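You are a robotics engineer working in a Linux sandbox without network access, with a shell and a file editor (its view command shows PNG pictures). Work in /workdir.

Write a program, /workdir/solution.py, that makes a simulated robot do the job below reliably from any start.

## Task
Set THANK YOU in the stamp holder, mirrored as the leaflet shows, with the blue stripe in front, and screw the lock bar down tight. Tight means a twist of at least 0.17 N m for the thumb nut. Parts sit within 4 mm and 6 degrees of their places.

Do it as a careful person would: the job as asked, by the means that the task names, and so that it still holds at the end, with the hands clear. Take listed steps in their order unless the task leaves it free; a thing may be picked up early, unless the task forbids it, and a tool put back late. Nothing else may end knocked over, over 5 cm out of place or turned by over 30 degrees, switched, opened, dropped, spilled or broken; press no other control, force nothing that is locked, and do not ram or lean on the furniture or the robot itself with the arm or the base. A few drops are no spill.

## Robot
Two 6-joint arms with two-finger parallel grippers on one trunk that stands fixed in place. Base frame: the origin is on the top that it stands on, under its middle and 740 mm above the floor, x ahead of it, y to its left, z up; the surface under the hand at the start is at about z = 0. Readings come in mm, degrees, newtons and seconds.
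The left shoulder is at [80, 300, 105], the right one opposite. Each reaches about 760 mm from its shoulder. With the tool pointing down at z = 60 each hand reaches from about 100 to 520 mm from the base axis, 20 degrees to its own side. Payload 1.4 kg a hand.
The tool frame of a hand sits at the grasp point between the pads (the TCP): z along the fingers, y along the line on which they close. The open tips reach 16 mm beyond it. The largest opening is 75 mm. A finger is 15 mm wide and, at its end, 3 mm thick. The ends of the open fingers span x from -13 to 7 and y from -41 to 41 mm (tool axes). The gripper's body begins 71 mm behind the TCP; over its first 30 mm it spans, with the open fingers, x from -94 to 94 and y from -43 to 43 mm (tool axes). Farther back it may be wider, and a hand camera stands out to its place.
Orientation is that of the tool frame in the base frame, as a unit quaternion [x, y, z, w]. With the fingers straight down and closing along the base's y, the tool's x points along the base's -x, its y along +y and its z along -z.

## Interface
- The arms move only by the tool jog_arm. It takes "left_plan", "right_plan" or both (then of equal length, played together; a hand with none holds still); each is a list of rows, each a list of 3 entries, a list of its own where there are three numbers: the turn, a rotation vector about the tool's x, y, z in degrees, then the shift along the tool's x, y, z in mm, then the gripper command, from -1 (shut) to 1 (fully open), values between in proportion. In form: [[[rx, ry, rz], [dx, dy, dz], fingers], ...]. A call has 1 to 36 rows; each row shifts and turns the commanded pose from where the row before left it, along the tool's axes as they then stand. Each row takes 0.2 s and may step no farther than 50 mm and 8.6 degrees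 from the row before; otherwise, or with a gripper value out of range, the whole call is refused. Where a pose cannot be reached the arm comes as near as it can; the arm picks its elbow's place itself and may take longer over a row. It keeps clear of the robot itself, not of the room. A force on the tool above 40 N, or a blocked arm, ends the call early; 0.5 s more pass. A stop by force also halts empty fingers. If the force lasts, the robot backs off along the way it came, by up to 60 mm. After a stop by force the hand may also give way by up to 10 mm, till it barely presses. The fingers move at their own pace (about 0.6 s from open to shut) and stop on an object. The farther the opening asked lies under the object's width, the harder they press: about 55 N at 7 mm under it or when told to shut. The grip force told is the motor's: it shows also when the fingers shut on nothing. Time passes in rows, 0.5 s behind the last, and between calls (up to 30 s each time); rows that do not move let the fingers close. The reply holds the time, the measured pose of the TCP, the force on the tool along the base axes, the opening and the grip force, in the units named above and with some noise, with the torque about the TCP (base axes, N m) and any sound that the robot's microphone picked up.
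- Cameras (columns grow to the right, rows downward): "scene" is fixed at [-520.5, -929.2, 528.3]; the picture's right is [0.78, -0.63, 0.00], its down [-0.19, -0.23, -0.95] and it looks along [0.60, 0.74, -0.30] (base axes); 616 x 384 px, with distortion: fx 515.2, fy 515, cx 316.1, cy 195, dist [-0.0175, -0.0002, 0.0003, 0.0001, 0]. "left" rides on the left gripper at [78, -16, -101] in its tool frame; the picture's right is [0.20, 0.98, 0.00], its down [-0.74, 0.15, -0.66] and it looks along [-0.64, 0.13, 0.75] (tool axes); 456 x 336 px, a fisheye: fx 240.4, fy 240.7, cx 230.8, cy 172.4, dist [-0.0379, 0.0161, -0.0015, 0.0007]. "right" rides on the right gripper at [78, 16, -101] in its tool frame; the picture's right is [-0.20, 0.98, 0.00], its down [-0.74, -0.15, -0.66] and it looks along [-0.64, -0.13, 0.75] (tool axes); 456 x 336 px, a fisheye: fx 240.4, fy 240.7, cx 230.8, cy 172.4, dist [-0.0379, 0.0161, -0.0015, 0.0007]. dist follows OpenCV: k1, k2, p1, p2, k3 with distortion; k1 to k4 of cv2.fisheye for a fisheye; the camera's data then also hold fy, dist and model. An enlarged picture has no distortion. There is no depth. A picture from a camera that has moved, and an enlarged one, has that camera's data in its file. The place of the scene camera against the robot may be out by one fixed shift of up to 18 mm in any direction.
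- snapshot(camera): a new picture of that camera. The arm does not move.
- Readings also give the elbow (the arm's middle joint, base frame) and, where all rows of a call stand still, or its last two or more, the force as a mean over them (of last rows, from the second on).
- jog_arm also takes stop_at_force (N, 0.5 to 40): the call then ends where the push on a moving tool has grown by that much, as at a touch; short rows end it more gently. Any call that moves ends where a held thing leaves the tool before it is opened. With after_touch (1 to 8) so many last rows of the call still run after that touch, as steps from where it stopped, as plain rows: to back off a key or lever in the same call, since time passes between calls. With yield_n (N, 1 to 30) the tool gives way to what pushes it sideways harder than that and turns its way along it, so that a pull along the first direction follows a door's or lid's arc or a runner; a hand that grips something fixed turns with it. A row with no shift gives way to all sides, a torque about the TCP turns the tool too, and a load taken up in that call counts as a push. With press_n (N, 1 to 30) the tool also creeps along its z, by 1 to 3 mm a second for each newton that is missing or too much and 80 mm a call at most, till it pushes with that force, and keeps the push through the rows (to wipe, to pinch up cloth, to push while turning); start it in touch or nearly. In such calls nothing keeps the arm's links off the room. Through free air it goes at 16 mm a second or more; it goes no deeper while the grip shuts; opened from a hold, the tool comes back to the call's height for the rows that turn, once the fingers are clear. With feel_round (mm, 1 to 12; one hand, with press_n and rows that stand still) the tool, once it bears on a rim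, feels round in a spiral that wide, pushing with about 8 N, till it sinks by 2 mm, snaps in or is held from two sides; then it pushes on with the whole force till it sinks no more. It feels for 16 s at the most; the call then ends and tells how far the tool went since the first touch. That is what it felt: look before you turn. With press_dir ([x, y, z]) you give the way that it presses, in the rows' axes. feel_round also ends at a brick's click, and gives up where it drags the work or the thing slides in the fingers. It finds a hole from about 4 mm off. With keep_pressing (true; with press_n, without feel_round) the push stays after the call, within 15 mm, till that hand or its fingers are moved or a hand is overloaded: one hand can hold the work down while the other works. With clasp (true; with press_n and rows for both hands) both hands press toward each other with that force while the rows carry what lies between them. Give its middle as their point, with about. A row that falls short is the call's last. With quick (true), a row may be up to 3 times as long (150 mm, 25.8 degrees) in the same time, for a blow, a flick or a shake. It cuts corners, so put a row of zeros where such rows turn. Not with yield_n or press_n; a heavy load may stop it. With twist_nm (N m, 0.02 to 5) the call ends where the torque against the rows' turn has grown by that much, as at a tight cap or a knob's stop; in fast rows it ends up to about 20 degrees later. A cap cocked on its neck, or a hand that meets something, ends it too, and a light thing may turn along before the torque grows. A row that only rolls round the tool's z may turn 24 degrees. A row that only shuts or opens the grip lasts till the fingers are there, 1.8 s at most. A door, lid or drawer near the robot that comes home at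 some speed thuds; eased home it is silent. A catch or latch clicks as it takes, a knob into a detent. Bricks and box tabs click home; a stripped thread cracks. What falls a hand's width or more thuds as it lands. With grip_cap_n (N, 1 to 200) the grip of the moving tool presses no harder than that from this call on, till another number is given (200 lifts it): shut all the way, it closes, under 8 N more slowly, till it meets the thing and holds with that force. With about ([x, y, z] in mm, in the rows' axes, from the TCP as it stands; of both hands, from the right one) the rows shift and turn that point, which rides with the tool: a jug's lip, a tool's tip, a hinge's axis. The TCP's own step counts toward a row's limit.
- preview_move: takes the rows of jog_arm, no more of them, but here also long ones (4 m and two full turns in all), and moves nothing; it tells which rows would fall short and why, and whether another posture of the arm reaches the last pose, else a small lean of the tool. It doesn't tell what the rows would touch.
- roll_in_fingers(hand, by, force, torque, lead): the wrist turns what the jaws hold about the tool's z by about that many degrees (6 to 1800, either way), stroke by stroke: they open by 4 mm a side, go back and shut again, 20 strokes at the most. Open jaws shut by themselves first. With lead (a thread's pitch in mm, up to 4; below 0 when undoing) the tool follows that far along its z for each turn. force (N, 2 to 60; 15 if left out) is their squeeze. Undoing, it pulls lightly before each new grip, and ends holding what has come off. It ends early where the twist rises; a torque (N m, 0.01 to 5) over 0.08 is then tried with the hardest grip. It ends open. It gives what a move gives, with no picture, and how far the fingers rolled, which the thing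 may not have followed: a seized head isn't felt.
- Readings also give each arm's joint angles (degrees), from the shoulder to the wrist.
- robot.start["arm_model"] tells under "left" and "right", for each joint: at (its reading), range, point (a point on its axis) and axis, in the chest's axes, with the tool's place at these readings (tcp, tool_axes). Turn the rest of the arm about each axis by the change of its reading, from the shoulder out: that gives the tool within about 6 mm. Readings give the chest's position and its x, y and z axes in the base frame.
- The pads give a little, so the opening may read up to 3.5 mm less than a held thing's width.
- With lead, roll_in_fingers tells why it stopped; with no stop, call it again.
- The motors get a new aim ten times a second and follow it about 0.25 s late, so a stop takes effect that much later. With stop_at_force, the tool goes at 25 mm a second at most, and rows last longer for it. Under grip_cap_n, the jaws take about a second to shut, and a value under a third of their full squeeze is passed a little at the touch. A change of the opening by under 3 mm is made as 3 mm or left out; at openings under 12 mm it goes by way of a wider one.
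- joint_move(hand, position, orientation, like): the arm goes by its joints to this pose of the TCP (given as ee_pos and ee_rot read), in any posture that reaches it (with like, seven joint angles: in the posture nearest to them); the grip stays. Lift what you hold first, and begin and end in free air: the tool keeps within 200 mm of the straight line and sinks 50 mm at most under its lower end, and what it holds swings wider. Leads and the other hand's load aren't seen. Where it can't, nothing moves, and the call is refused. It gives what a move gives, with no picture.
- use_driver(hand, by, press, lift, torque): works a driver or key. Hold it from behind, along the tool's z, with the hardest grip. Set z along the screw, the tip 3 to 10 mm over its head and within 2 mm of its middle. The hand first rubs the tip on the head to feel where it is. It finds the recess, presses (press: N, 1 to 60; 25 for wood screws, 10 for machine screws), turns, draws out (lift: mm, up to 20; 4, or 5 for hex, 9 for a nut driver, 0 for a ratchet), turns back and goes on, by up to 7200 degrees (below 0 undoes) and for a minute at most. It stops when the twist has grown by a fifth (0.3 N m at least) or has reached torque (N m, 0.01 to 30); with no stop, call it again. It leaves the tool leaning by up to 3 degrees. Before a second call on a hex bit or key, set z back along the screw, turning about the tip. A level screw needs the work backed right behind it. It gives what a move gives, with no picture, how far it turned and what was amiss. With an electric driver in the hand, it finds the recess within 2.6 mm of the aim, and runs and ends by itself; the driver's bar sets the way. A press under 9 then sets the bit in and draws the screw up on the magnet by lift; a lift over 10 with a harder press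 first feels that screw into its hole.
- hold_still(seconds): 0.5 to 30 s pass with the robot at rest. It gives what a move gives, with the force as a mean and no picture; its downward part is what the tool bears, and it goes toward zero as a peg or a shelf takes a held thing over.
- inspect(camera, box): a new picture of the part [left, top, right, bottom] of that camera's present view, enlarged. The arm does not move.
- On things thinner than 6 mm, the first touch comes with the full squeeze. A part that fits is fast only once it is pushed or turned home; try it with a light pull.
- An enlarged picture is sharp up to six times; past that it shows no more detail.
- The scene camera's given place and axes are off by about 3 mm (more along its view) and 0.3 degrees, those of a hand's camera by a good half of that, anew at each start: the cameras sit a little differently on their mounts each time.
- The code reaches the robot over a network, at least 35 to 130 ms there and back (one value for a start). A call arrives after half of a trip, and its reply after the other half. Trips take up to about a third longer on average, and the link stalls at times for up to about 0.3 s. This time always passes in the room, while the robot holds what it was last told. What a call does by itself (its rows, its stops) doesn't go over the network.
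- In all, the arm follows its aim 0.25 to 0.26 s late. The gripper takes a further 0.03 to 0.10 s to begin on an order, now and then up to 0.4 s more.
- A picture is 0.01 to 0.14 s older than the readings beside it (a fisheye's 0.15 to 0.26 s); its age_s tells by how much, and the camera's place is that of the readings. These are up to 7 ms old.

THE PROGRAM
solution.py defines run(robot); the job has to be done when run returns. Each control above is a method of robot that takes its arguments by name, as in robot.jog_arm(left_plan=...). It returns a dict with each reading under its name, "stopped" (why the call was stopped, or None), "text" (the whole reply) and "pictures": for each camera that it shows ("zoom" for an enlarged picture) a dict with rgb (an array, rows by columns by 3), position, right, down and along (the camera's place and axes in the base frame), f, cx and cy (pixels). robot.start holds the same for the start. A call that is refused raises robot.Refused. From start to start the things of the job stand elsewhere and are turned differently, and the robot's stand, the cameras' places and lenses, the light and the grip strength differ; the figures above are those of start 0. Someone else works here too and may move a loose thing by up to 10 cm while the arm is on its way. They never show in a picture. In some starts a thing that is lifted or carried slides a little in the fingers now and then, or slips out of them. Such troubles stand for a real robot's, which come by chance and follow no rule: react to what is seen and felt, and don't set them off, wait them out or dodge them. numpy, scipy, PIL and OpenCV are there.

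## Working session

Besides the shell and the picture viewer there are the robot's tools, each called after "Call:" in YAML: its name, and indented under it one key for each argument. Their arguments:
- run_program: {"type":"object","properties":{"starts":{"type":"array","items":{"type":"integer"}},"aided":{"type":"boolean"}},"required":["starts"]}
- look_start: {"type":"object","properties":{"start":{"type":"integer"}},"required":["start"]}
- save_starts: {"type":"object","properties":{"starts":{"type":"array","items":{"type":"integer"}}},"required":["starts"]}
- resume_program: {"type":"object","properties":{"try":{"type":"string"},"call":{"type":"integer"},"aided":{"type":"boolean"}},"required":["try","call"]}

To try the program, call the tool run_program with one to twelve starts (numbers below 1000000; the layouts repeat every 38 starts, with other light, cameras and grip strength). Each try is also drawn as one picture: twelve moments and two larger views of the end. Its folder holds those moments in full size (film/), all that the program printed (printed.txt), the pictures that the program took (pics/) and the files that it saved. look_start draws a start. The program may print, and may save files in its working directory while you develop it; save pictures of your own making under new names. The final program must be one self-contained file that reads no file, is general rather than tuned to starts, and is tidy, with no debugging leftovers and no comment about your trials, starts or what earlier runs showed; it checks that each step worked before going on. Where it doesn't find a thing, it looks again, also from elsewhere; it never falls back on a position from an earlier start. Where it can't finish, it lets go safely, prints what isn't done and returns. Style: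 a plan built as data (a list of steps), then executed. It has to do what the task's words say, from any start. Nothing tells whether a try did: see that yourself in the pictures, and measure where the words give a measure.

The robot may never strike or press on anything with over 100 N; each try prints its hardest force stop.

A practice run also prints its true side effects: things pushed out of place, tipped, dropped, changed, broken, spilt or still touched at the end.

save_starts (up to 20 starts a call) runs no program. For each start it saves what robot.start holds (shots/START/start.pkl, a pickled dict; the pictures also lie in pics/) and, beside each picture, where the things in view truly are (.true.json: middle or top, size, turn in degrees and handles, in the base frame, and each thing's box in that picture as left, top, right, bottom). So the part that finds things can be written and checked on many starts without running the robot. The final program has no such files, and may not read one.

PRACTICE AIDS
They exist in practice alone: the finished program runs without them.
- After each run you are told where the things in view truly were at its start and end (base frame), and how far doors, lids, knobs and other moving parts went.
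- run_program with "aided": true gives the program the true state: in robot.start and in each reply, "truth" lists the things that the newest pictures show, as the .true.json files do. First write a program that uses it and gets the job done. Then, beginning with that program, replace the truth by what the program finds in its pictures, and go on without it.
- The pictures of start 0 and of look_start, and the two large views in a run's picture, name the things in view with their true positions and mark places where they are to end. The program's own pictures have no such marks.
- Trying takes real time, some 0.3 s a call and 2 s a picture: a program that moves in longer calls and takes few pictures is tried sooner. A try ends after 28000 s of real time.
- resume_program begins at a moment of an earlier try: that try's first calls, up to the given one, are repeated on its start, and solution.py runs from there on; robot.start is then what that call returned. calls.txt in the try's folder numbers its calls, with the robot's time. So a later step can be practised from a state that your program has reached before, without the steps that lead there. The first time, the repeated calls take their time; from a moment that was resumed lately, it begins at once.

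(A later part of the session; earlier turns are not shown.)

View /tmp/a.png

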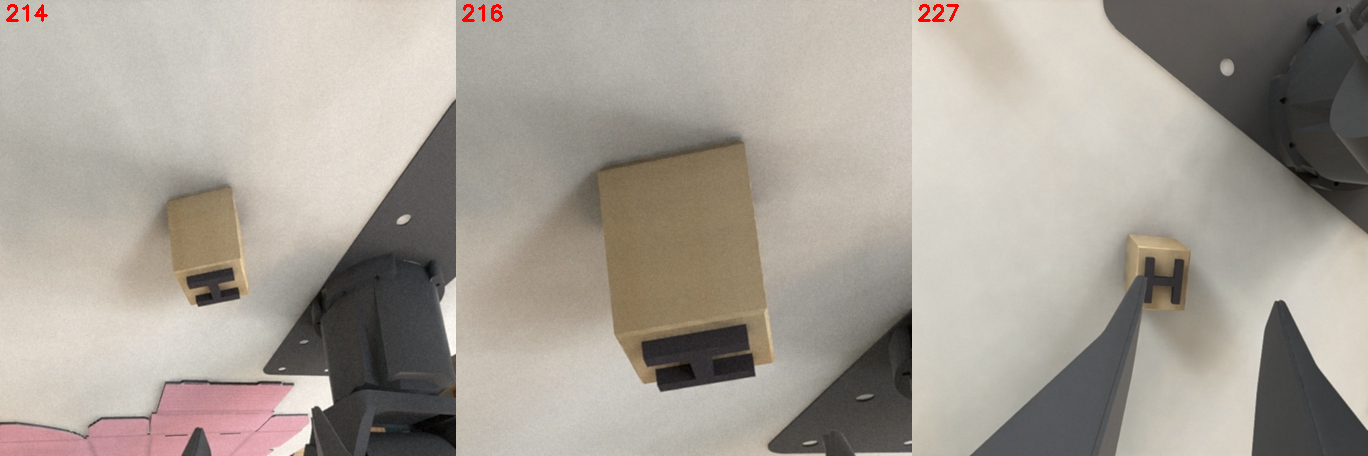

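```bash
cd /workdir; wc -l dev/parts/*.py; cat solution.py
```

```text
   190 dev/parts/10_geometry.py
   243 dev/parts/20_view.py
   183 dev/parts/30_shapes.py
   180 dev/parts/40_find.py
    85 dev/parts/50_calibration.py
   249 dev/parts/60_arm.py
   121 dev/parts/70_table.py
   178 dev/parts/75_plan.py
   217 dev/parts/80_look.py
   549 dev/parts/85_job.py
    52 dev/parts/90_run.py
  2247 total
import sys,os,re; sys.path.insert(0,'/workdir/dev')
import prog, tracer, x_fall
n=int(re.search(r'start(\d+)',os.getcwd())[1])
run=tracer.traced(prog,x_fall.script if n in (2,4,7,10) else None)
```

```bash
cd /workdir; cat dev/parts/10_geometry.py dev/parts/60_arm.py
```

```text
"""Set THANK YOU in the stamp holder and screw the lock bar down.

Lengths are in mm and angles in degrees; a pose is a 4 x 4 matrix.
"""
import contextlib
import functools
import itertools
import re
from dataclasses import dataclass

import cv2
import numpy as np
from scipy import ndimage
from scipy.linalg import block_diag
from scipy.spatial.transform import Rotation


class Trouble(Exception):
    """A step did not work."""


# ---------------------------------------------------------------- geometry

def rot_x(angle):
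    c, s = np.cos(np.radians(angle)), np.sin(np.radians(angle))
    return np.array([[1, 0, 0], [0, c, -s], [0, s, c]])


def rot_y(angle):
    c, s = np.cos(np.radians(angle)), np.sin(np.radians(angle))
    return np.array([[c, 0, s], [0, 1, 0], [-s, 0, c]])


def rot_z(angle):
    c, s = np.cos(np.radians(angle)), np.sin(np.radians(angle))
    return np.array([[c, -s, 0], [s, c, 0], [0, 0, 1]])


def pose(rotation=None, position=(0, 0, 0)):
    result = np.eye(4)
    if rotation is not None:
        result[:3, :3] = rotation
    result[:3, 3] = position
    return result


def shift(x=0.0, y=0.0, z=0.0):
    return pose(None, (x, y, z))


def flat(x, y, yaw, z=0.0):
    return pose(rot_z(yaw), (x, y, z))


def inv(a):
    return pose(a[:3, :3].T, -a[:3, :3].T @ a[:3, 3])


def apply(a, points):
    return np.asarray(points, float) @ a[:3, :3].T + a[:3, 3]


def from_vector(v):
    """Pose from a rotation vector followed by a shift."""
    return pose(cv2.Rodrigues(np.radians(np.array(v[:3], float)))[0], v[3:6])


def to_vector(a):
    return np.r_[np.degrees(Rotation.from_matrix(a[:3, :3]).as_rotvec()), a[:3, 3]]


def blend(a, b, share):
    turn = to_vector(inv(a) @ b)[:3] * share
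    return pose(a[:3, :3] @ from_vector(np.r_[turn, 0, 0, 0])[:3, :3], a[:3, 3] + share * (b[:3, 3] - a[:3, 3]))


def yaw_of(a):
    return np.degrees(np.arctan2(a[1, 0] - a[0, 1], a[0, 0] + a[1, 1]))


def tilt_of(a):
    return np.degrees(np.arccos(np.clip(a[2, 2], -1, 1)))


def wrap(angle, period=360.0):
    return (angle + period / 2) % period - period / 2


def norm(v, axis=None):
    return np.linalg.norm(v, axis=axis)


def apart(a, b):
    """Distance of two poses along the table."""
    return norm(a[:2, 3] - b[:2, 3])


def corners(low, high):
    return np.array(list(itertools.product(*zip(low, high))), float)


def bounds(shape, place, margin=0.0):
    return apply(place, corners(np.array(shape.low) - margin, np.array(shape.high) + margin))


def jacobian(function, x, step=1e-3):
    value = function(x)
    return value, np.array([(function(x + step * unit) - value) / step for unit in np.eye(len(x))]).T


# -------------------------------------------------------------- kinematics

SIDES = {"left": 1, "right": -1}
UPPER_ARM, FOREARM, FOREARM_BEND, WRIST = 264.0, 252.24, 13.76, 74.0
TOOL = np.array([44.0, 0.0, 166.4])
SHOULDER = np.array([20.0, 0.0, 105.0])
JOINT_LOW = np.array([-148, -88, 2, -88, 2, -118.0])
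JOINT_HIGH = np.array([173, 118, 175, 88, 178, 118.0])


def arm_foot(side):
    return np.array([60.0, 300.0 * side, 0.0])


def forward(side, q):
    swing, pitch = rot_z(-side * q[0]), rot_y(q[1] + q[2] + q[3])
    wrist = (SHOULDER + UPPER_ARM * rot_y(q[1])[:, 2] + FOREARM * rot_y(q[1] + q[2] - FOREARM_BEND)[:, 2]
             + WRIST * pitch[:, 2])
    rotation = swing @ pitch @ rot_x(-side * (q[4] - 90)) @ rot_z(-side * q[5])
    return pose(rotation, arm_foot(side) + swing @ wrist + rotation @ TOOL)


def inverse(side, tool):
    """Joint angles for a tool pose, or None beyond the arm's length."""
    wrist = tool[:3, 3] - tool[:3, :3] @ TOOL - arm_foot(side)
    swing = np.degrees(np.arctan2(wrist[1], wrist[0]))
    m = rot_z(-swing) @ tool[:3, :3]
    sideways = -np.degrees(np.arcsin(np.clip(m[1, 2], -1, 1)))
    pitch = np.degrees(np.arctan2(m[0, 2], m[2, 2])) % 360
    roll = np.degrees(np.arctan2(m[1, 0], m[1, 1]))
    x, _, z = rot_z(-swing) @ wrist - SHOULDER - WRIST * rot_y(pitch)[:, 2]
    cosine = (x * x + z * z - UPPER_ARM ** 2 - FOREARM ** 2) / (2 * UPPER_ARM * FOREARM)
    if abs(cosine) > 1:
        return None
    bend = np.arccos(cosine)
    shoulder = np.degrees(np.arctan2(x, z) - np.arctan2(FOREARM * np.sin(bend), UPPER_ARM + FOREARM * cosine))
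    elbow = np.degrees(bend) + FOREARM_BEND
    return np.array([-side * swing, shoulder, elbow, pitch - shoulder - elbow, 90 - side * sideways, -side * roll])


def joint_room(q):
    """How far the joint nearest to its end is from it."""
    return -99.0 if q is None else min((q - JOINT_LOW).min(), (JOINT_HIGH - q).min())


# Balls (middle and radius) round the left hand and its camera, in the tool's axes.
HAND_BALLS = np.array([(-4, 0, 4, 15), (-6, 0, -40, 26), (-38, 0, -85, 44), (-63, 0, -81, 46), (-6, 35, -82, 14),
                       (0, -37, -76, 7), (90, -20, -122, 12), (78, -17, -109, 16)])
WRIST_RADIUS, ARM_RADIUS = 56, 42
# Rods (both ends and radius) round the left half of the trunk: the camera's pole, foot and head, and an arm's base.
TRUNK_RODS = np.array([(17, 0, 59, -145, 0, 460, 19), (-1, 0, 0, -1, 0, 39, 46), (-39, 0, 434, -39, 68, 434, 24),
                       (60, 300, 0, 60, 300, 92, 42), (60, 229, 34, 60, 371, 34, 40)])
PARKED = np.array([-80, 25, 55, 85, 90, 0.0])       # the joint angles of an arm that waits


def upper_arm(side, q):
    """Shoulder and elbow."""
    swing = rot_z(-side * q[0])
    shoulder = arm_foot(side) + swing @ SHOULDER
    return shoulder, shoulder + UPPER_ARM * swing @ rot_y(q[1])[:, 2]


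PARKED_RODS = {side: np.r_[np.hstack(upper_arm(side, PARKED)), ARM_RADIUS] for side in SIDES.values()}


def gap_to_robot(side, q):
    """About how far a hand is from where the robot will not let it go: the trunk and the upper arms."""
    tool, (shoulder, elbow) = forward(side, q), upper_arm(side, q)
    wrist = elbow + FOREARM * rot_z(-side * q[0]) @ rot_y(q[1] + q[2] - FOREARM_BEND)[:, 2]
    balls = np.vstack([apply(tool, HAND_BALLS[:, :3] * (1, side, 1)), wrist])
    balls[:, 2] = np.maximum(balls[:, 2], 35)
    rods = np.vstack([TRUNK_RODS, TRUNK_RODS * (1, -1, 1, 1, -1, 1, 1), np.r_[shoulder, elbow, ARM_RADIUS], PARKED_RODS[-side]])
    offsets, runs = balls[:, None] - rods[:, :3], rods[:, 3:6] - rods[:, :3]
    along = np.clip((offsets * runs).sum(2) / (runs * runs).sum(1), 0, 1)
    return (norm(offsets - along[..., None] * runs, 2) - rods[:, 6] - np.r_[HAND_BALLS[:, 3], WRIST_RADIUS][:, None]).min()


def tool_down(x, y, z, yaw, lean=0.0):
    """Fingers down, the camera looking along yaw; lean tips the fingers that way."""
    return pose(rot_z(yaw) @ rot_y(180 - lean), (x, y, z))
# --------------------------------------------------------------------- arm

DRAG = np.array([.65, .9, .85, .85, .65, .9])          # a moving joint trails its aim by this much
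BREAKAWAY = np.array([1.1, 1.9, -1.3, 1.2, -1.3, 1.1])  # a short push of this size just frees it
ALL_JOINTS, WRIST_JOINTS = np.ones(6), np.array([0, 0, 0, 1, 1, 1])
SAG = np.array([0, .2, .2, 0, 0, 0])                   # a joint at rest lies this much past its aim
WIND_UP = np.array([.13, .07, .03, .08, .18, .15])     # the motor's turn against its link, per degree of lead
BACKLASH, TAUT = 0.13, 0.45                            # of the first joint, and the lead that takes it up
ROW_SHIFT, ROW_TURN, CALL_ROWS = 48.0, 8.3, 36
FULL_OPENING = 75.0


class Interrupted(Trouble):
    """The robot ended a move early."""


class Blocked(Trouble):
    """The arm cannot get there."""


def row_share(a, b):
    """The step between two poses, as a share of the longest row."""
    step = to_vector(inv(a) @ b)
    return max(norm(step[:3]) / ROW_TURN, norm(step[3:]) / ROW_SHIFT)


class Arm:
    """One arm: where it truly is, moves that allow for its friction, and its camera."""

    def __init__(self, robot, name, calibration):
        self.robot, self.name, self.side, self.calibration = robot, name, SIDES[name], calibration
        self.lens = robot.start["pictures"][name]
        self.q = np.delete(robot.start["arm_model"][name]["at"], 2)
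        self.mount = inv(forward(self.side, self.q)) @ camera_pose(self.lens)
        self.aim, self.phase = None, 1
        self.opening, self.load = FULL_OPENING, None
        self.read(robot.start)

    # Where it is

    def read(self, reply):
        q = np.delete(reply[self.name + "_joint angles"], 2)
        position, slope = jacobian(lambda v: forward(self.side, v)[:3, 3], q)
        self.note(q + slope.T @ np.linalg.solve(slope @ slope.T + np.eye(3), reply[self.name + "_ee_pos"] - position))
        self.width = reply[self.name + "_gripper_width"]
        self.reply = reply

    def note(self, motors):
        """The links' angles follow from the motors' and from how hard these push."""
        self.lead = np.zeros(6) if self.aim is None else inverse(self.side, self.aim) + SAG - motors
        q = motors - WIND_UP * np.clip(self.lead, -4, 4)
        q[0] -= BACKLASH * np.tanh(self.lead[0] / .08)
        self.calibration.moved(self.side, np.where(abs(q - self.q) > .05, q - self.q, 0))
        self.q = q

    def tool_at(self, q):
        return true_tool(self.side, q, self.calibration.error(self.side))

    @property
    def tool(self):
        return self.tool_at(self.q)

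    def joints_for(self, tool):
        """The readings at which the tool truly has this pose, or None."""
        error = self.calibration.error(self.side)
        q = inverse(self.side, inv(stand_of(self.side, error)) @ tool)
        return None if q is None else q - joint_error(q, error)

    def room(self, tool):
        return joint_room(self.joints_for(tool))

    def joints_near(self, tool):
        """Readings for this place of the tool, with the fingers tipped outward as far as the wrist needs."""
        radial = tool[:2, 3] - arm_foot(self.side)[:2]
        swing = rot_z(np.degrees(np.arctan2(radial[1], radial[0])))
        for lean in range(0, 60, 2):
            q = self.joints_for(pose(swing @ rot_y(-lean) @ swing.T @ tool[:3, :3], tool[:3, 3]))
            if q is not None and joint_room(np.r_[q[:5], 0]) > 1.5:
                return np.clip(q, JOINT_LOW + 1, JOINT_HIGH - 1)
        raise Blocked("out of reach")

    def raised(self, tool, height, ahead=-np.inf):
        """Readings for the tool at least this high and this far ahead."""
        return self.joints_near(shift(max(ahead - tool[0, 3], 0), 0, max(height - tool[2, 3], 0)) @ tool)

    # Commands

    def find_aim(self):
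        """Make the commanded pose known by commanding the present one."""
        self.aim = forward(self.side, np.clip(self.q - SAG, JOINT_LOW + .5, JOINT_HIGH - .5))
        self.read(self.robot.joint_move(hand=self.name, position=self.aim[:3, 3].tolist(),
                                        orientation=Rotation.from_matrix(self.aim[:3, :3]).as_quat().tolist()))

    def plan(self, rows):
        grip = float(np.clip(2 * self.opening / FULL_OPENING - 1, -1, 1))
        return {self.name + "_plan": [[list(map(float, row[:3])), list(map(float, row[3:])), grip] for row in rows]}

    def jog(self, rows, **options):
        self.read(self.robot.jog_arm(**self.plan(rows), **options))
        if self.reply["stopped"] or "out of reach" in self.reply["text"]:
            self.aim = None
            raise Interrupted(self.reply["stopped"] or "out of reach")

    def passable(self, path):
        """Ask the robot through how many of these joint angles the arm could go before it meets the rest of it."""
        poses = [forward(self.side, np.clip(q, JOINT_LOW + .2, JOINT_HIGH - .2)) for q in path]
        rows = [to_vector(inv(a) @ b) for a, b in zip([self.aim] + poses, poses)]
        meeting = re.search(r"row (\d+): the arm would meet", self.robot.preview_move(**self.plan(rows))["text"])
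        return int(meeting[1]) - 1 if meeting else len(path)

    def send(self, aims, **options):
        """Command these joint angles, one row each."""
        if self.aim is None:
            self.find_aim()
        rows = []
        for q in aims:
            start, end = self.aim, forward(self.side, np.clip(q, JOINT_LOW + .2, JOINT_HIGH - .2))
            count = int(row_share(start, end)) + 1
            for k in range(count):
                rows.append(np.round(to_vector(inv(self.aim) @ blend(start, end, (k + 1) / count)), 1))
                self.aim = self.aim @ from_vector(rows[-1])
        for k in range(0, len(rows), CALL_ROWS):
            self.jog(rows[k:k + CALL_ROWS], **options)

    def follow(self, path, speed=0.8):
        """Pass through these joint angles, leading each joint by its drag."""
        points = [self.q]
        for q in path:
            start = points[-1]
            length = sum(row_share(forward(self.side, start + (q - start) * k / 4),
                                   forward(self.side, start + (q - start) * (k + 1) / 4)) for k in range(4))
            points += list(np.linspace(start, q, int(length / speed) + 2)[1:])
        aims, way = self.leading(points)
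        self.send(aims + [aims[-1]] * 2 + [self.resting(points[-1], way[0])])
        self.tauten()

    def drag(self, path):
        """Pass through these joint angles, one row each, and keep on pulling."""
        aims, _ = self.leading([self.q] + path)
        self.send(aims + [aims[-1]] * 3)

    @staticmethod
    def leading(points):
        aims, way = [], np.zeros(6)
        for before, q in zip(points, points[1:]):
            way = np.where(abs(q - before) > .03, np.sign(q - before), way)
            aims.append(q - SAG + way * DRAG)
        return aims, way

    def resting(self, q, way=0):
        """The aim that leaves the joints at rest there, with the first one's backlash taken up."""
        return q - SAG + np.eye(6)[0] * np.copysign(TAUT, way or self.lead[0])

    def tauten(self):
        if abs(self.lead[0]) < .12:
            self.send([self.resting(self.q)])

    def line_to(self, start, end):
        """Joint angles along a straight line of the tool, or None where it leaves the arm's reach."""
        count = int(2 * row_share(start, end)) + 1
        path = [self.joints_for(blend(start, end, (k + 1) / count)) for k in range(count)]
        return None if min(map(joint_room, path)) < 0 else path

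    def slide(self, *poses, speed=0.8):
        lines = [self.line_to(a, b) for a, b in zip((self.tool,) + poses, poses)]
        if None in lines:
            raise Trouble("out of reach")
        self.follow(sum(lines, []), speed)

    def jiggle(self, path, joints=ALL_JOINTS, first=1.25, fading=7):
        """Pass through these joint angles with short pushes to and fro, which undo the friction and die away."""
        sizes = [1.05] * (len(path) - 1) + list(np.linspace(first, .7, fading))
        aims = []
        for k, size in enumerate(sizes):
            q = path[min(k, len(path) - 1)] - SAG
            self.phase = -self.phase
            aims += [q + self.phase * size * joints * BREAKAWAY, q]
        self.send(aims + [self.resting(path[-1], 1)])
        self.tauten()

    def can_jiggle(self, tool):
        """Whether the rest of the robot leaves room for that at this pose of the tool."""
        return self.passable([self.joints_near(tool) + size * BREAKAWAY for size in (1.4, -1.4)]) == 2

    def ease(self, *poses, step=2.5, **options):
        """Move the tool slowly and exactly along straight lines; it gives way to what it meets."""
        path = []
        for start, end in zip((self.tool,) + poses, poses):
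            count = int(norm(end[:3, 3] - start[:3, 3]) / step) + 1
            path += [self.joints_for(blend(start, end, (k + 1) / count)) for k in range(count)]
        if min(map(joint_room, path)) < 0:
            raise Trouble("out of reach")
        self.jiggle(path, **options)

    def miss(self, target, held=np.eye(4), q=None):
        """Turn and shift from a target to what rides on the tool, in the target's axes."""
        return to_vector(inv(target) @ self.tool_at(self.q if q is None else q) @ held)

    def settle(self, target, held, tolerance, rounds=6):
        """Bring what rides on the tool to a target; by the wrist alone where that will do, as it is finer."""
        for _ in range(rounds):
            miss, slope = jacobian(lambda q: self.miss(target, held, q) / tolerance, self.q)
            if abs(miss).max() < 1:
                return True
            change = -np.linalg.pinv(slope * WRIST_JOINTS) @ miss
            if abs(miss + slope @ change).max() < .8 and joint_room(self.q + change) > 1:
                self.jiggle([self.q + change], WRIST_JOINTS)
            else:
                self.ease(target @ inv(held), step=6)
        return abs(self.miss(target, held) / tolerance).max() < 1

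    def grip(self, opening, **options):
        self.opening = opening
        self.jog([np.zeros(6)] * 2, **options)

    # Its camera

    def view_of(self, picture):
        self.note(inverse(self.side, camera_pose(picture) @ inv(self.mount)))
        side, q, mount = self.side, self.q, self.mount

        def camera(state=None):
            error = (self.calibration.mean if state is None else state)[Calibration.part(side)]
            return true_tool(side, q, error) @ mount @ from_vector(error[MOUNT])

        return View(picture, camera, inv(self.camera_on_tool), self.width)

    @property
    def camera_on_tool(self):
        return self.mount @ from_vector(self.calibration.error(self.side)[MOUNT])

    def snapshot(self):
        return self.view_of(self.robot.snapshot(camera=self.name)["pictures"][self.name])

    def zoom_box(self, points, tool=None):
        """The part of the camera's picture that shows these points, or None."""
        local = apply(inv((self.tool if tool is None else tool) @ self.camera_on_tool), points)
        pixels = project(self.lens, local)
        size = np.array(self.lens["rgb"].shape[1::-1])
        low, high = np.clip(pixels.min(0), 0, size), np.clip(pixels.max(0), 0, size)
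        if (high - low).min() < 10 or local[:, 2].max() < 0:
            return None
        return [int(v) for v in np.r_[low, high]]

    def zoom(self, points):
        box = self.zoom_box(points)
        if box is None:
            return None
        return self.view_of(self.robot.inspect(camera=self.name, box=box)["pictures"]["zoom"])
```

```bash
cd /workdir; cat dev/parts/70_table.py dev/parts/75_plan.py
```

```text
# ------------------------------------------------------ what is on the table

CLEAR = 62.0    # above all the parts of the stamp
LEAFLET_SLOPE = 1.75


class Chart:
    """How high things stand, carved out of the space through which bare table was seen."""
    origin, step, levels = np.array([-150, -900]), 10, np.arange(0, 300, 20)

    def __init__(self, views, low_things):
        x, y, z = np.meshgrid(np.arange(-150, 800, self.step), np.arange(-900, 900, self.step), self.levels, indexing="ij")
        points = np.stack([x, y, z], -1).astype(np.float32)
        free = np.zeros(x.shape, bool)
        for view in views:
            to_camera = inv(view.camera())
            bare = bare_table(view).astype(np.uint8)
            low = bare.copy()
            for shape, place in low_things:
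                view.fill(low, bounds(shape, to_camera @ place, 12))
            local = apply(to_camera, points)
            pixels = view.pixels(local)
            seen = view.shows(pixels) & (local[..., 2] > 40)
            column, row = pixels[seen].round().astype(int).T
            free[seen] |= (bare[row, column] > 0) | (low[row, column] > 0) & (z[seen] > 50)
        self.heights = np.cumprod(~free, 2).sum(2) * 20.0
        # The robot is no part of the chart, and a leaflet, wider than all else, leans back from its foot.
        x, y = x[..., 0], y[..., 0]
        self.heights[(x < 145) & (abs(y) < 480)] = 0
        leaflet = ndimage.binary_opening((self.heights > 0) & (x > 340), np.ones((5, 35)))
        leaflet = ndimage.binary_dilation(leaflet, np.ones((1, 9)), mask=self.heights > 0)
        behind = np.cumsum(np.cumsum(leaflet, 0) > 0, 0) * self.step
        near = ndimage.binary_dilation(behind > 0, np.ones((5, 1)))
        self.heights[near] = np.maximum(behind * LEAFLET_SLOPE, np.minimum(self.heights, 40))[near]
        self.widened = {margin: ndimage.grey_dilation(self.heights, footprint=cv2.getStructuringElement(
            cv2.MORPH_ELLIPSE, (2 * margin // self.step + 1,) * 2)) for margin in (0, 10, 30)}

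    def height(self, points, margin):
        index = np.clip(((points[..., :2] - self.origin) / self.step).round().astype(int), 0, np.array(self.heights.shape) - 1)
        return self.widened[margin][index[..., 0], index[..., 1]]

    def hides(self, eye, point):
        """Whether something tall stands between the eye and a point of the table."""
        ray = np.linspace(np.r_[point, 15], eye, 40)
        return (self.height(ray, 0) > np.maximum(ray[:, 2], CLEAR)).sum() > 1

    def crowding(self, points):
        """How much of a body reaches into, or close to, what stands higher than the parts of the stamp."""
        z = np.maximum(points[:, 2], CLEAR)
        return sum(weight * (self.height(points, margin) > z).sum() for margin, weight in ((0, 1), (10, .6), (30, .15)))


@dataclass(eq=False)
class Thing:
    shape: object
    place: np.ndarray       # of a fitted thing: in the holder's axes
    weight: float = 0.0     # how much it has been seen


class Table:
    """What is known of the things: those that lie loose, and those fitted in the holder."""

    def __init__(self, calibration):
        self.calibration, self.loose, self.fitted, self.chart = calibration, [], [], None

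    def note(self, shape, place, weight):
        """Take in that a thing was seen lying there."""
        if self.on_holder(place):
            return None
        same = [thing for thing in self.loose if thing.shape is shape and apart(thing.place, place) < 22]
        self.loose = [thing for thing in self.loose if thing not in same]
        self.loose.append(Thing(shape, place, weight + sum(thing.weight for thing in same)))
        return self.loose[-1]

    def forget(self, place, but=None):
        self.loose = [thing for thing in self.loose if thing is but or apart(thing.place, place) > 14]

    def on_holder(self, place):
        x, y, _ = apply(inv(self.calibration.holder), place[:3, 3])
        return HOLDER.low[0] < x < HOLDER.high[0] and HOLDER.low[1] < y < HOLDER.high[1]

    def candidates(self, shape):
        """The loose things that may be of this shape, the likeliest first."""
        kinds = [shape] + (FALLEN if isinstance(shape, Block) else [])
        return sorted((thing for thing in self.loose if thing.shape in kinds),
                      key=lambda thing: (thing.shape is not shape, -thing.weight))

    def fitted_at(self, shape, x):
        return next((thing for thing in self.fitted if thing.shape is shape and abs(thing.place[0, 3] - x) < 35), None)

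    def fitted_boxes(self, but=None):
        """All but those at and beside this place in the holder."""
        return [box(thing.shape.low, thing.shape.high, self.calibration.holder @ thing.place, .3)
                for thing in self.fitted if but is None or apart(thing.place, but) > 27]

    def holder_boxes(self):
        return [(self.calibration.holder @ place, low, high) for place, low, high in HOLDER.parts]

    def loose_boxes(self, but=None):
        """All but the thing at this place."""
        return [box(thing.shape.low, thing.shape.high, thing.place) for thing in self.loose
                if but is None or apart(thing.place, but) > 14]

    def obstacles(self, but=None):
        """The loose things, the holder with all that goes into it, and the plates that the arms stand on."""
        holder = self.calibration.holder
        stands = [stand_of(side, self.calibration.error(side)) @ shift(*arm_foot(side)) for side in SIDES.values()]
        return (self.loose_boxes(but) + [box((-40, -116, -9), (40, 116, 52), stand) for stand in stands]
                + [box(HOLDER.low, HOLDER.high, holder), box((-57, -40, 0), (57, 40, 45), holder),
                   box((-85, -13, 0), (85, 13, 45), holder)])


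def clearance(points, boxes):
    """Least distance of any point from the boxes and the table; below zero if one is inside."""
    least, middle = 2 * points[:, 2].min() - 2, points.mean(0)
    for place, low, high in boxes:
        if norm(place[:2, 3] - middle[:2]) < 170 + max(high):
            local = apply(inv(place), points)
            beyond = np.maximum(low - local, local - high)
            least = min(least, (norm(np.maximum(beyond, 0), 1) + np.minimum(beyond.max(1), 0)).min())
    return least
# ---------------------------------------------------------- choosing moves

LEANS = (10, 0, 20, 30, -10, -20)
PAD = shift(1.7, 0, -10)        # from the middle of the pads to the TCP
APPROACH = shift(z=25)          # the fingers come straight down from this far above a grip
BODY = np.array(list(itertools.product(np.linspace(-94, 94, 9), (-47, -16, 16, 47), (-71, -110, -150))))


def hand_points(opening):
    """Points on the fingers and the body of a hand, in the tool's axes."""
    heights = [16, 9, 2, -10, -30, -50]
    sections = [np.interp(heights, [row[0] for row in FINGER[::-1]], [row[k] for row in FINGER[::-1]]) for k in (1, 2, 3)]
    return np.vstack([BODY, [[x, side * (opening / 2 + y), z] for z, back, front, thick in zip(heights, *sections)
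                             for x in np.linspace(back, front, 4) for y in (0, thick) for side in (-1, 1)]])


def body_points(shape):
    counts = np.ceil((np.array(shape.high) - shape.low) / 12).astype(int) + 1
    return np.array(list(itertools.product(*map(np.linspace, shape.low, shape.high, counts))))


def copies(shape, place):
    """The places that look the same as this one."""
    return [place @ flat(0, 0, turn) for turn in range(0, 360, 360 // shape.turns)]


@dataclass(eq=False)
class Grasp:
    arm: Arm
    reach: np.ndarray       # the pose of the open hand, in the thing's axes
    pose: np.ndarray        # and of the shut one, to which the thing aligns itself
    width: float
    effort: float


@dataclass
class Move:
    """Take a thing from source and bring it to target; last tells whether that is its goal."""
    effort: float
    grasp: Grasp
    source: np.ndarray
    target: np.ndarray
    last: bool = False


class Planner:
    """Chooses the arm and the grip for a thing, and a place to set it down where one grip will not do."""
    DETOUR = 6.0

    def __init__(self, table, arms):
        self.table, self.arms, self.failures = table, arms, []

    def avoid(self, arm, tool, penalty):
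        """From now on, poses like this one count as more awkward."""
        self.failures.append((arm, tool, penalty))

    def grasps(self, shape, turns, leans, sways=(0,), offsets=(0,), away=0):
        """Grips on a thing on the table; away is the side of its x on which it will have no neighbour."""
        grasps = []
        for arm, turn, lean, sway, offset in itertools.product(self.arms, turns, leans, sways, offsets):
            overhang = max(.2 * (lean - 10) * away * np.cos(np.radians(turn)), 0)
            height = shape.grip_height + .09 * abs(lean) + .08 * abs(sway)
            pads = flat(away * min(2 + overhang, 5), 0, turn) @ tool_down(offset, 0, height, 0, lean)
            effort = (.025 * abs(lean - shape.lean) + .1 * max(abs(lean) - 25, 0) + .3 * (turn % 180 > 0) + .6 * overhang
                      + .006 * sway ** 2 + .3 * abs(offset))
            grasps.append(Grasp(arm, pads @ pose(rot_x(sway)) @ PAD, pads @ PAD, 2 * shape.high[1 if turn % 180 == 0 else 0], effort))
        return grasps

    def effort(self, arm, tool, lift, opening, boxes):
        """How awkward it is to have the tool at this pose, coming from where lift would shift it."""
        joints = [arm.joints_for(tool), arm.joints_for(lift @ tool)]
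        room = min(map(joint_room, joints))
        if room < 3:
            return np.inf
        gap = min(gap_to_robot(arm.side, q) for q in joints + [2 * joints[1] - joints[0]])
        points = apply(tool, hand_points(opening))
        if gap < -3 or (clear := clearance(points, boxes)) < -1.5 or (crowding := self.table.chart.crowding(points)) > 14:
            return np.inf
        penalties = [penalty if np.trace(tool[:3, :3].T @ bad[:3, :3]) > 2.975 else penalty / 8
                     for other, bad, penalty in self.failures if other is arm and apart(tool, bad) < 40]
        return (.1 * max(10 - room, 0) + .08 * max(55 - joints[0][2], 0) + .015 * max(35 - gap, 0) ** 2 + sum(penalties)
                + .3 * max(5 - clear, 0) ** 2 + crowding)

    def options(self, grasps, places, boxes, taking=False, lift=APPROACH):
        """For each grasp that can be had: the effort at the easiest of these places, and that place."""
        best = {grasp: min(((self.effort(grasp.arm, place @ (grasp.reach if taking else grasp.pose), lift, grasp.width + 9, boxes),
                             place) for place in places), key=lambda option: option[0]) for grasp in grasps}
        return {grasp: option for grasp, option in best.items() if option[0] < np.inf}

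    @staticmethod
    def join(sources, targets, last=False):
        moves = [Move(grasp.effort + sources[grasp][0] + targets[grasp][0], grasp, sources[grasp][1], targets[grasp][1], last)
                 for grasp in sources if grasp in targets]
        return min(moves, key=lambda move: move.effort, default=None)

    @staticmethod
    def easiest(options, count=3):
        """The few easiest grasps of each arm."""
        ranked = sorted(options, key=lambda grasp: options[grasp][0] + grasp.effort)
        return [grasp for side in SIDES.values() for grasp in [g for g in ranked if g.arm.side == side][:count]]

    def is_free(self, shape, place, boxes):
        points = apply(place, body_points(shape))
        return self.table.chart.height(points, 10).max() < 30 and clearance(points + (0, 0, 10), boxes) > 10

    def free_spots(self, shape, near, boxes, count=8):
        """Bare places to set a thing down, each at every turn, beginning with those near a point."""
        grid = np.array(list(itertools.product(np.arange(160, 480, 25), np.arange(-650, 651, 25))), float)
        ease = np.min([abs(norm(grid - arm_foot(side)[:2], 1) - 340) for side in SIDES.values()], 0)
        taken = []
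        for point in grid[np.argsort(norm(grid - near, 1) + 1.5 * ease)]:
            if len(taken) < count and self.table.chart.height(point, 10) < 30 and all(norm(point - other) > 55 for other in taken):
                places = [flat(*point, yaw) for yaw in range(0, 360 // shape.turns, 30)]
                places = [place for place in places if self.is_free(shape, place, boxes)]
                if places:
                    taken.append(point)
                    yield places

    def removals(self, thing, near, boxes):
        """For one free spot after another: the moves that bring a thing there."""
        shape = thing.shape
        grasps = self.grasps(shape, shape.grips, LEANS + (40, -30), shape.sways, (0, -4, 4))
        sources = self.options(grasps, copies(shape, thing.place), self.table.obstacles(thing.place), True)
        for places in self.free_spots(shape, near, boxes, 12):
            moves = [self.join(sources, self.options(self.easiest(sources), copies(shape, place), boxes)) for place in places]
            yield [move for move in moves if move]

    def next_move(self, thing, targets):
        """The move that takes a thing to one of the targets, or the first of two."""
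        if not targets:
            raise Trouble("its goal is out of reach")
        shape, boxes = thing.shape, self.table.obstacles(thing.place)
        best = self.join(self.options(targets, copies(shape, thing.place), boxes, True), targets, True)
        least, floor = best.effort if best else np.inf, min(effort + grasp.effort for grasp, (effort, _) in targets.items())
        spots = self.removals(thing, next(iter(targets.values()))[1][:2, 3], boxes)
        while least > floor + self.DETOUR and (moves := next(spots, None)) is not None:
            for first in moves:
                second = self.join(self.options(self.easiest(targets), copies(shape, first.target), boxes, True), targets)
                if second and first.effort + second.effort + self.DETOUR / 2 < least:
                    best, least = first, first.effort + second.effort + self.DETOUR / 2
        if best is None:
            raise Trouble("it is out of reach")
        return best

    def fitting(self, thing, goals, lift, away):
        """The next move toward one of these places in the holder."""
        grasps = self.grasps(thing.shape, (0, 180), LEANS, away=away)
        return self.next_move(thing, self.options(grasps, goals, self.table.loose_boxes(thing.place), lift=lift))

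    def righting(self, thing):
        """The next move toward tipping a fallen block so far that it drops onto its -x end."""
        shape, boxes = thing.shape, self.table.obstacles(thing.place)
        tipped = pose(rot_y(-74))
        tipped = shift(z=-bounds(shape, tipped)[:, 2].min()) @ tipped
        goals = [place @ tipped for places in self.free_spots(shape, thing.place[:2, 3], boxes, 4) for place in places]
        grasps = self.grasps(shape, (0,), (-34, -42)) + self.grasps(shape, (180,), (34, 42))
        return self.next_move(thing, self.options(grasps, goals, boxes) if goals else {})

    def aside(self, thing, room):
        """The move that takes a thing out of a box."""
        spots = self.removals(thing, thing.place[:2, 3], self.table.obstacles(thing.place) + [room])
        moves = list(itertools.chain(*itertools.islice(spots, 3)))
        if not moves:
            raise Trouble(f"{thing.shape.name} is out of reach")
        return min(moves, key=lambda move: move.effort)

    def spot_for(self, load):
        """A place on the table for what a hand holds."""
        arm, boxes, best = load.arm, self.table.obstacles(), (np.inf, None)
        for places in self.free_spots(load.shape, arm.tool[:2, 3], boxes):
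            for place in itertools.chain(*(copies(load.shape, place) for place in places)):
                effort = self.effort(arm, place @ inv(load.held), APPROACH, arm.width + 10, boxes)
                best = min(best, (effort, place), key=lambda option: option[0])
            if best[0] < 1:
                break
        if best[1] is None:
            raise Trouble("no room to set it down")
        return best[1]
```

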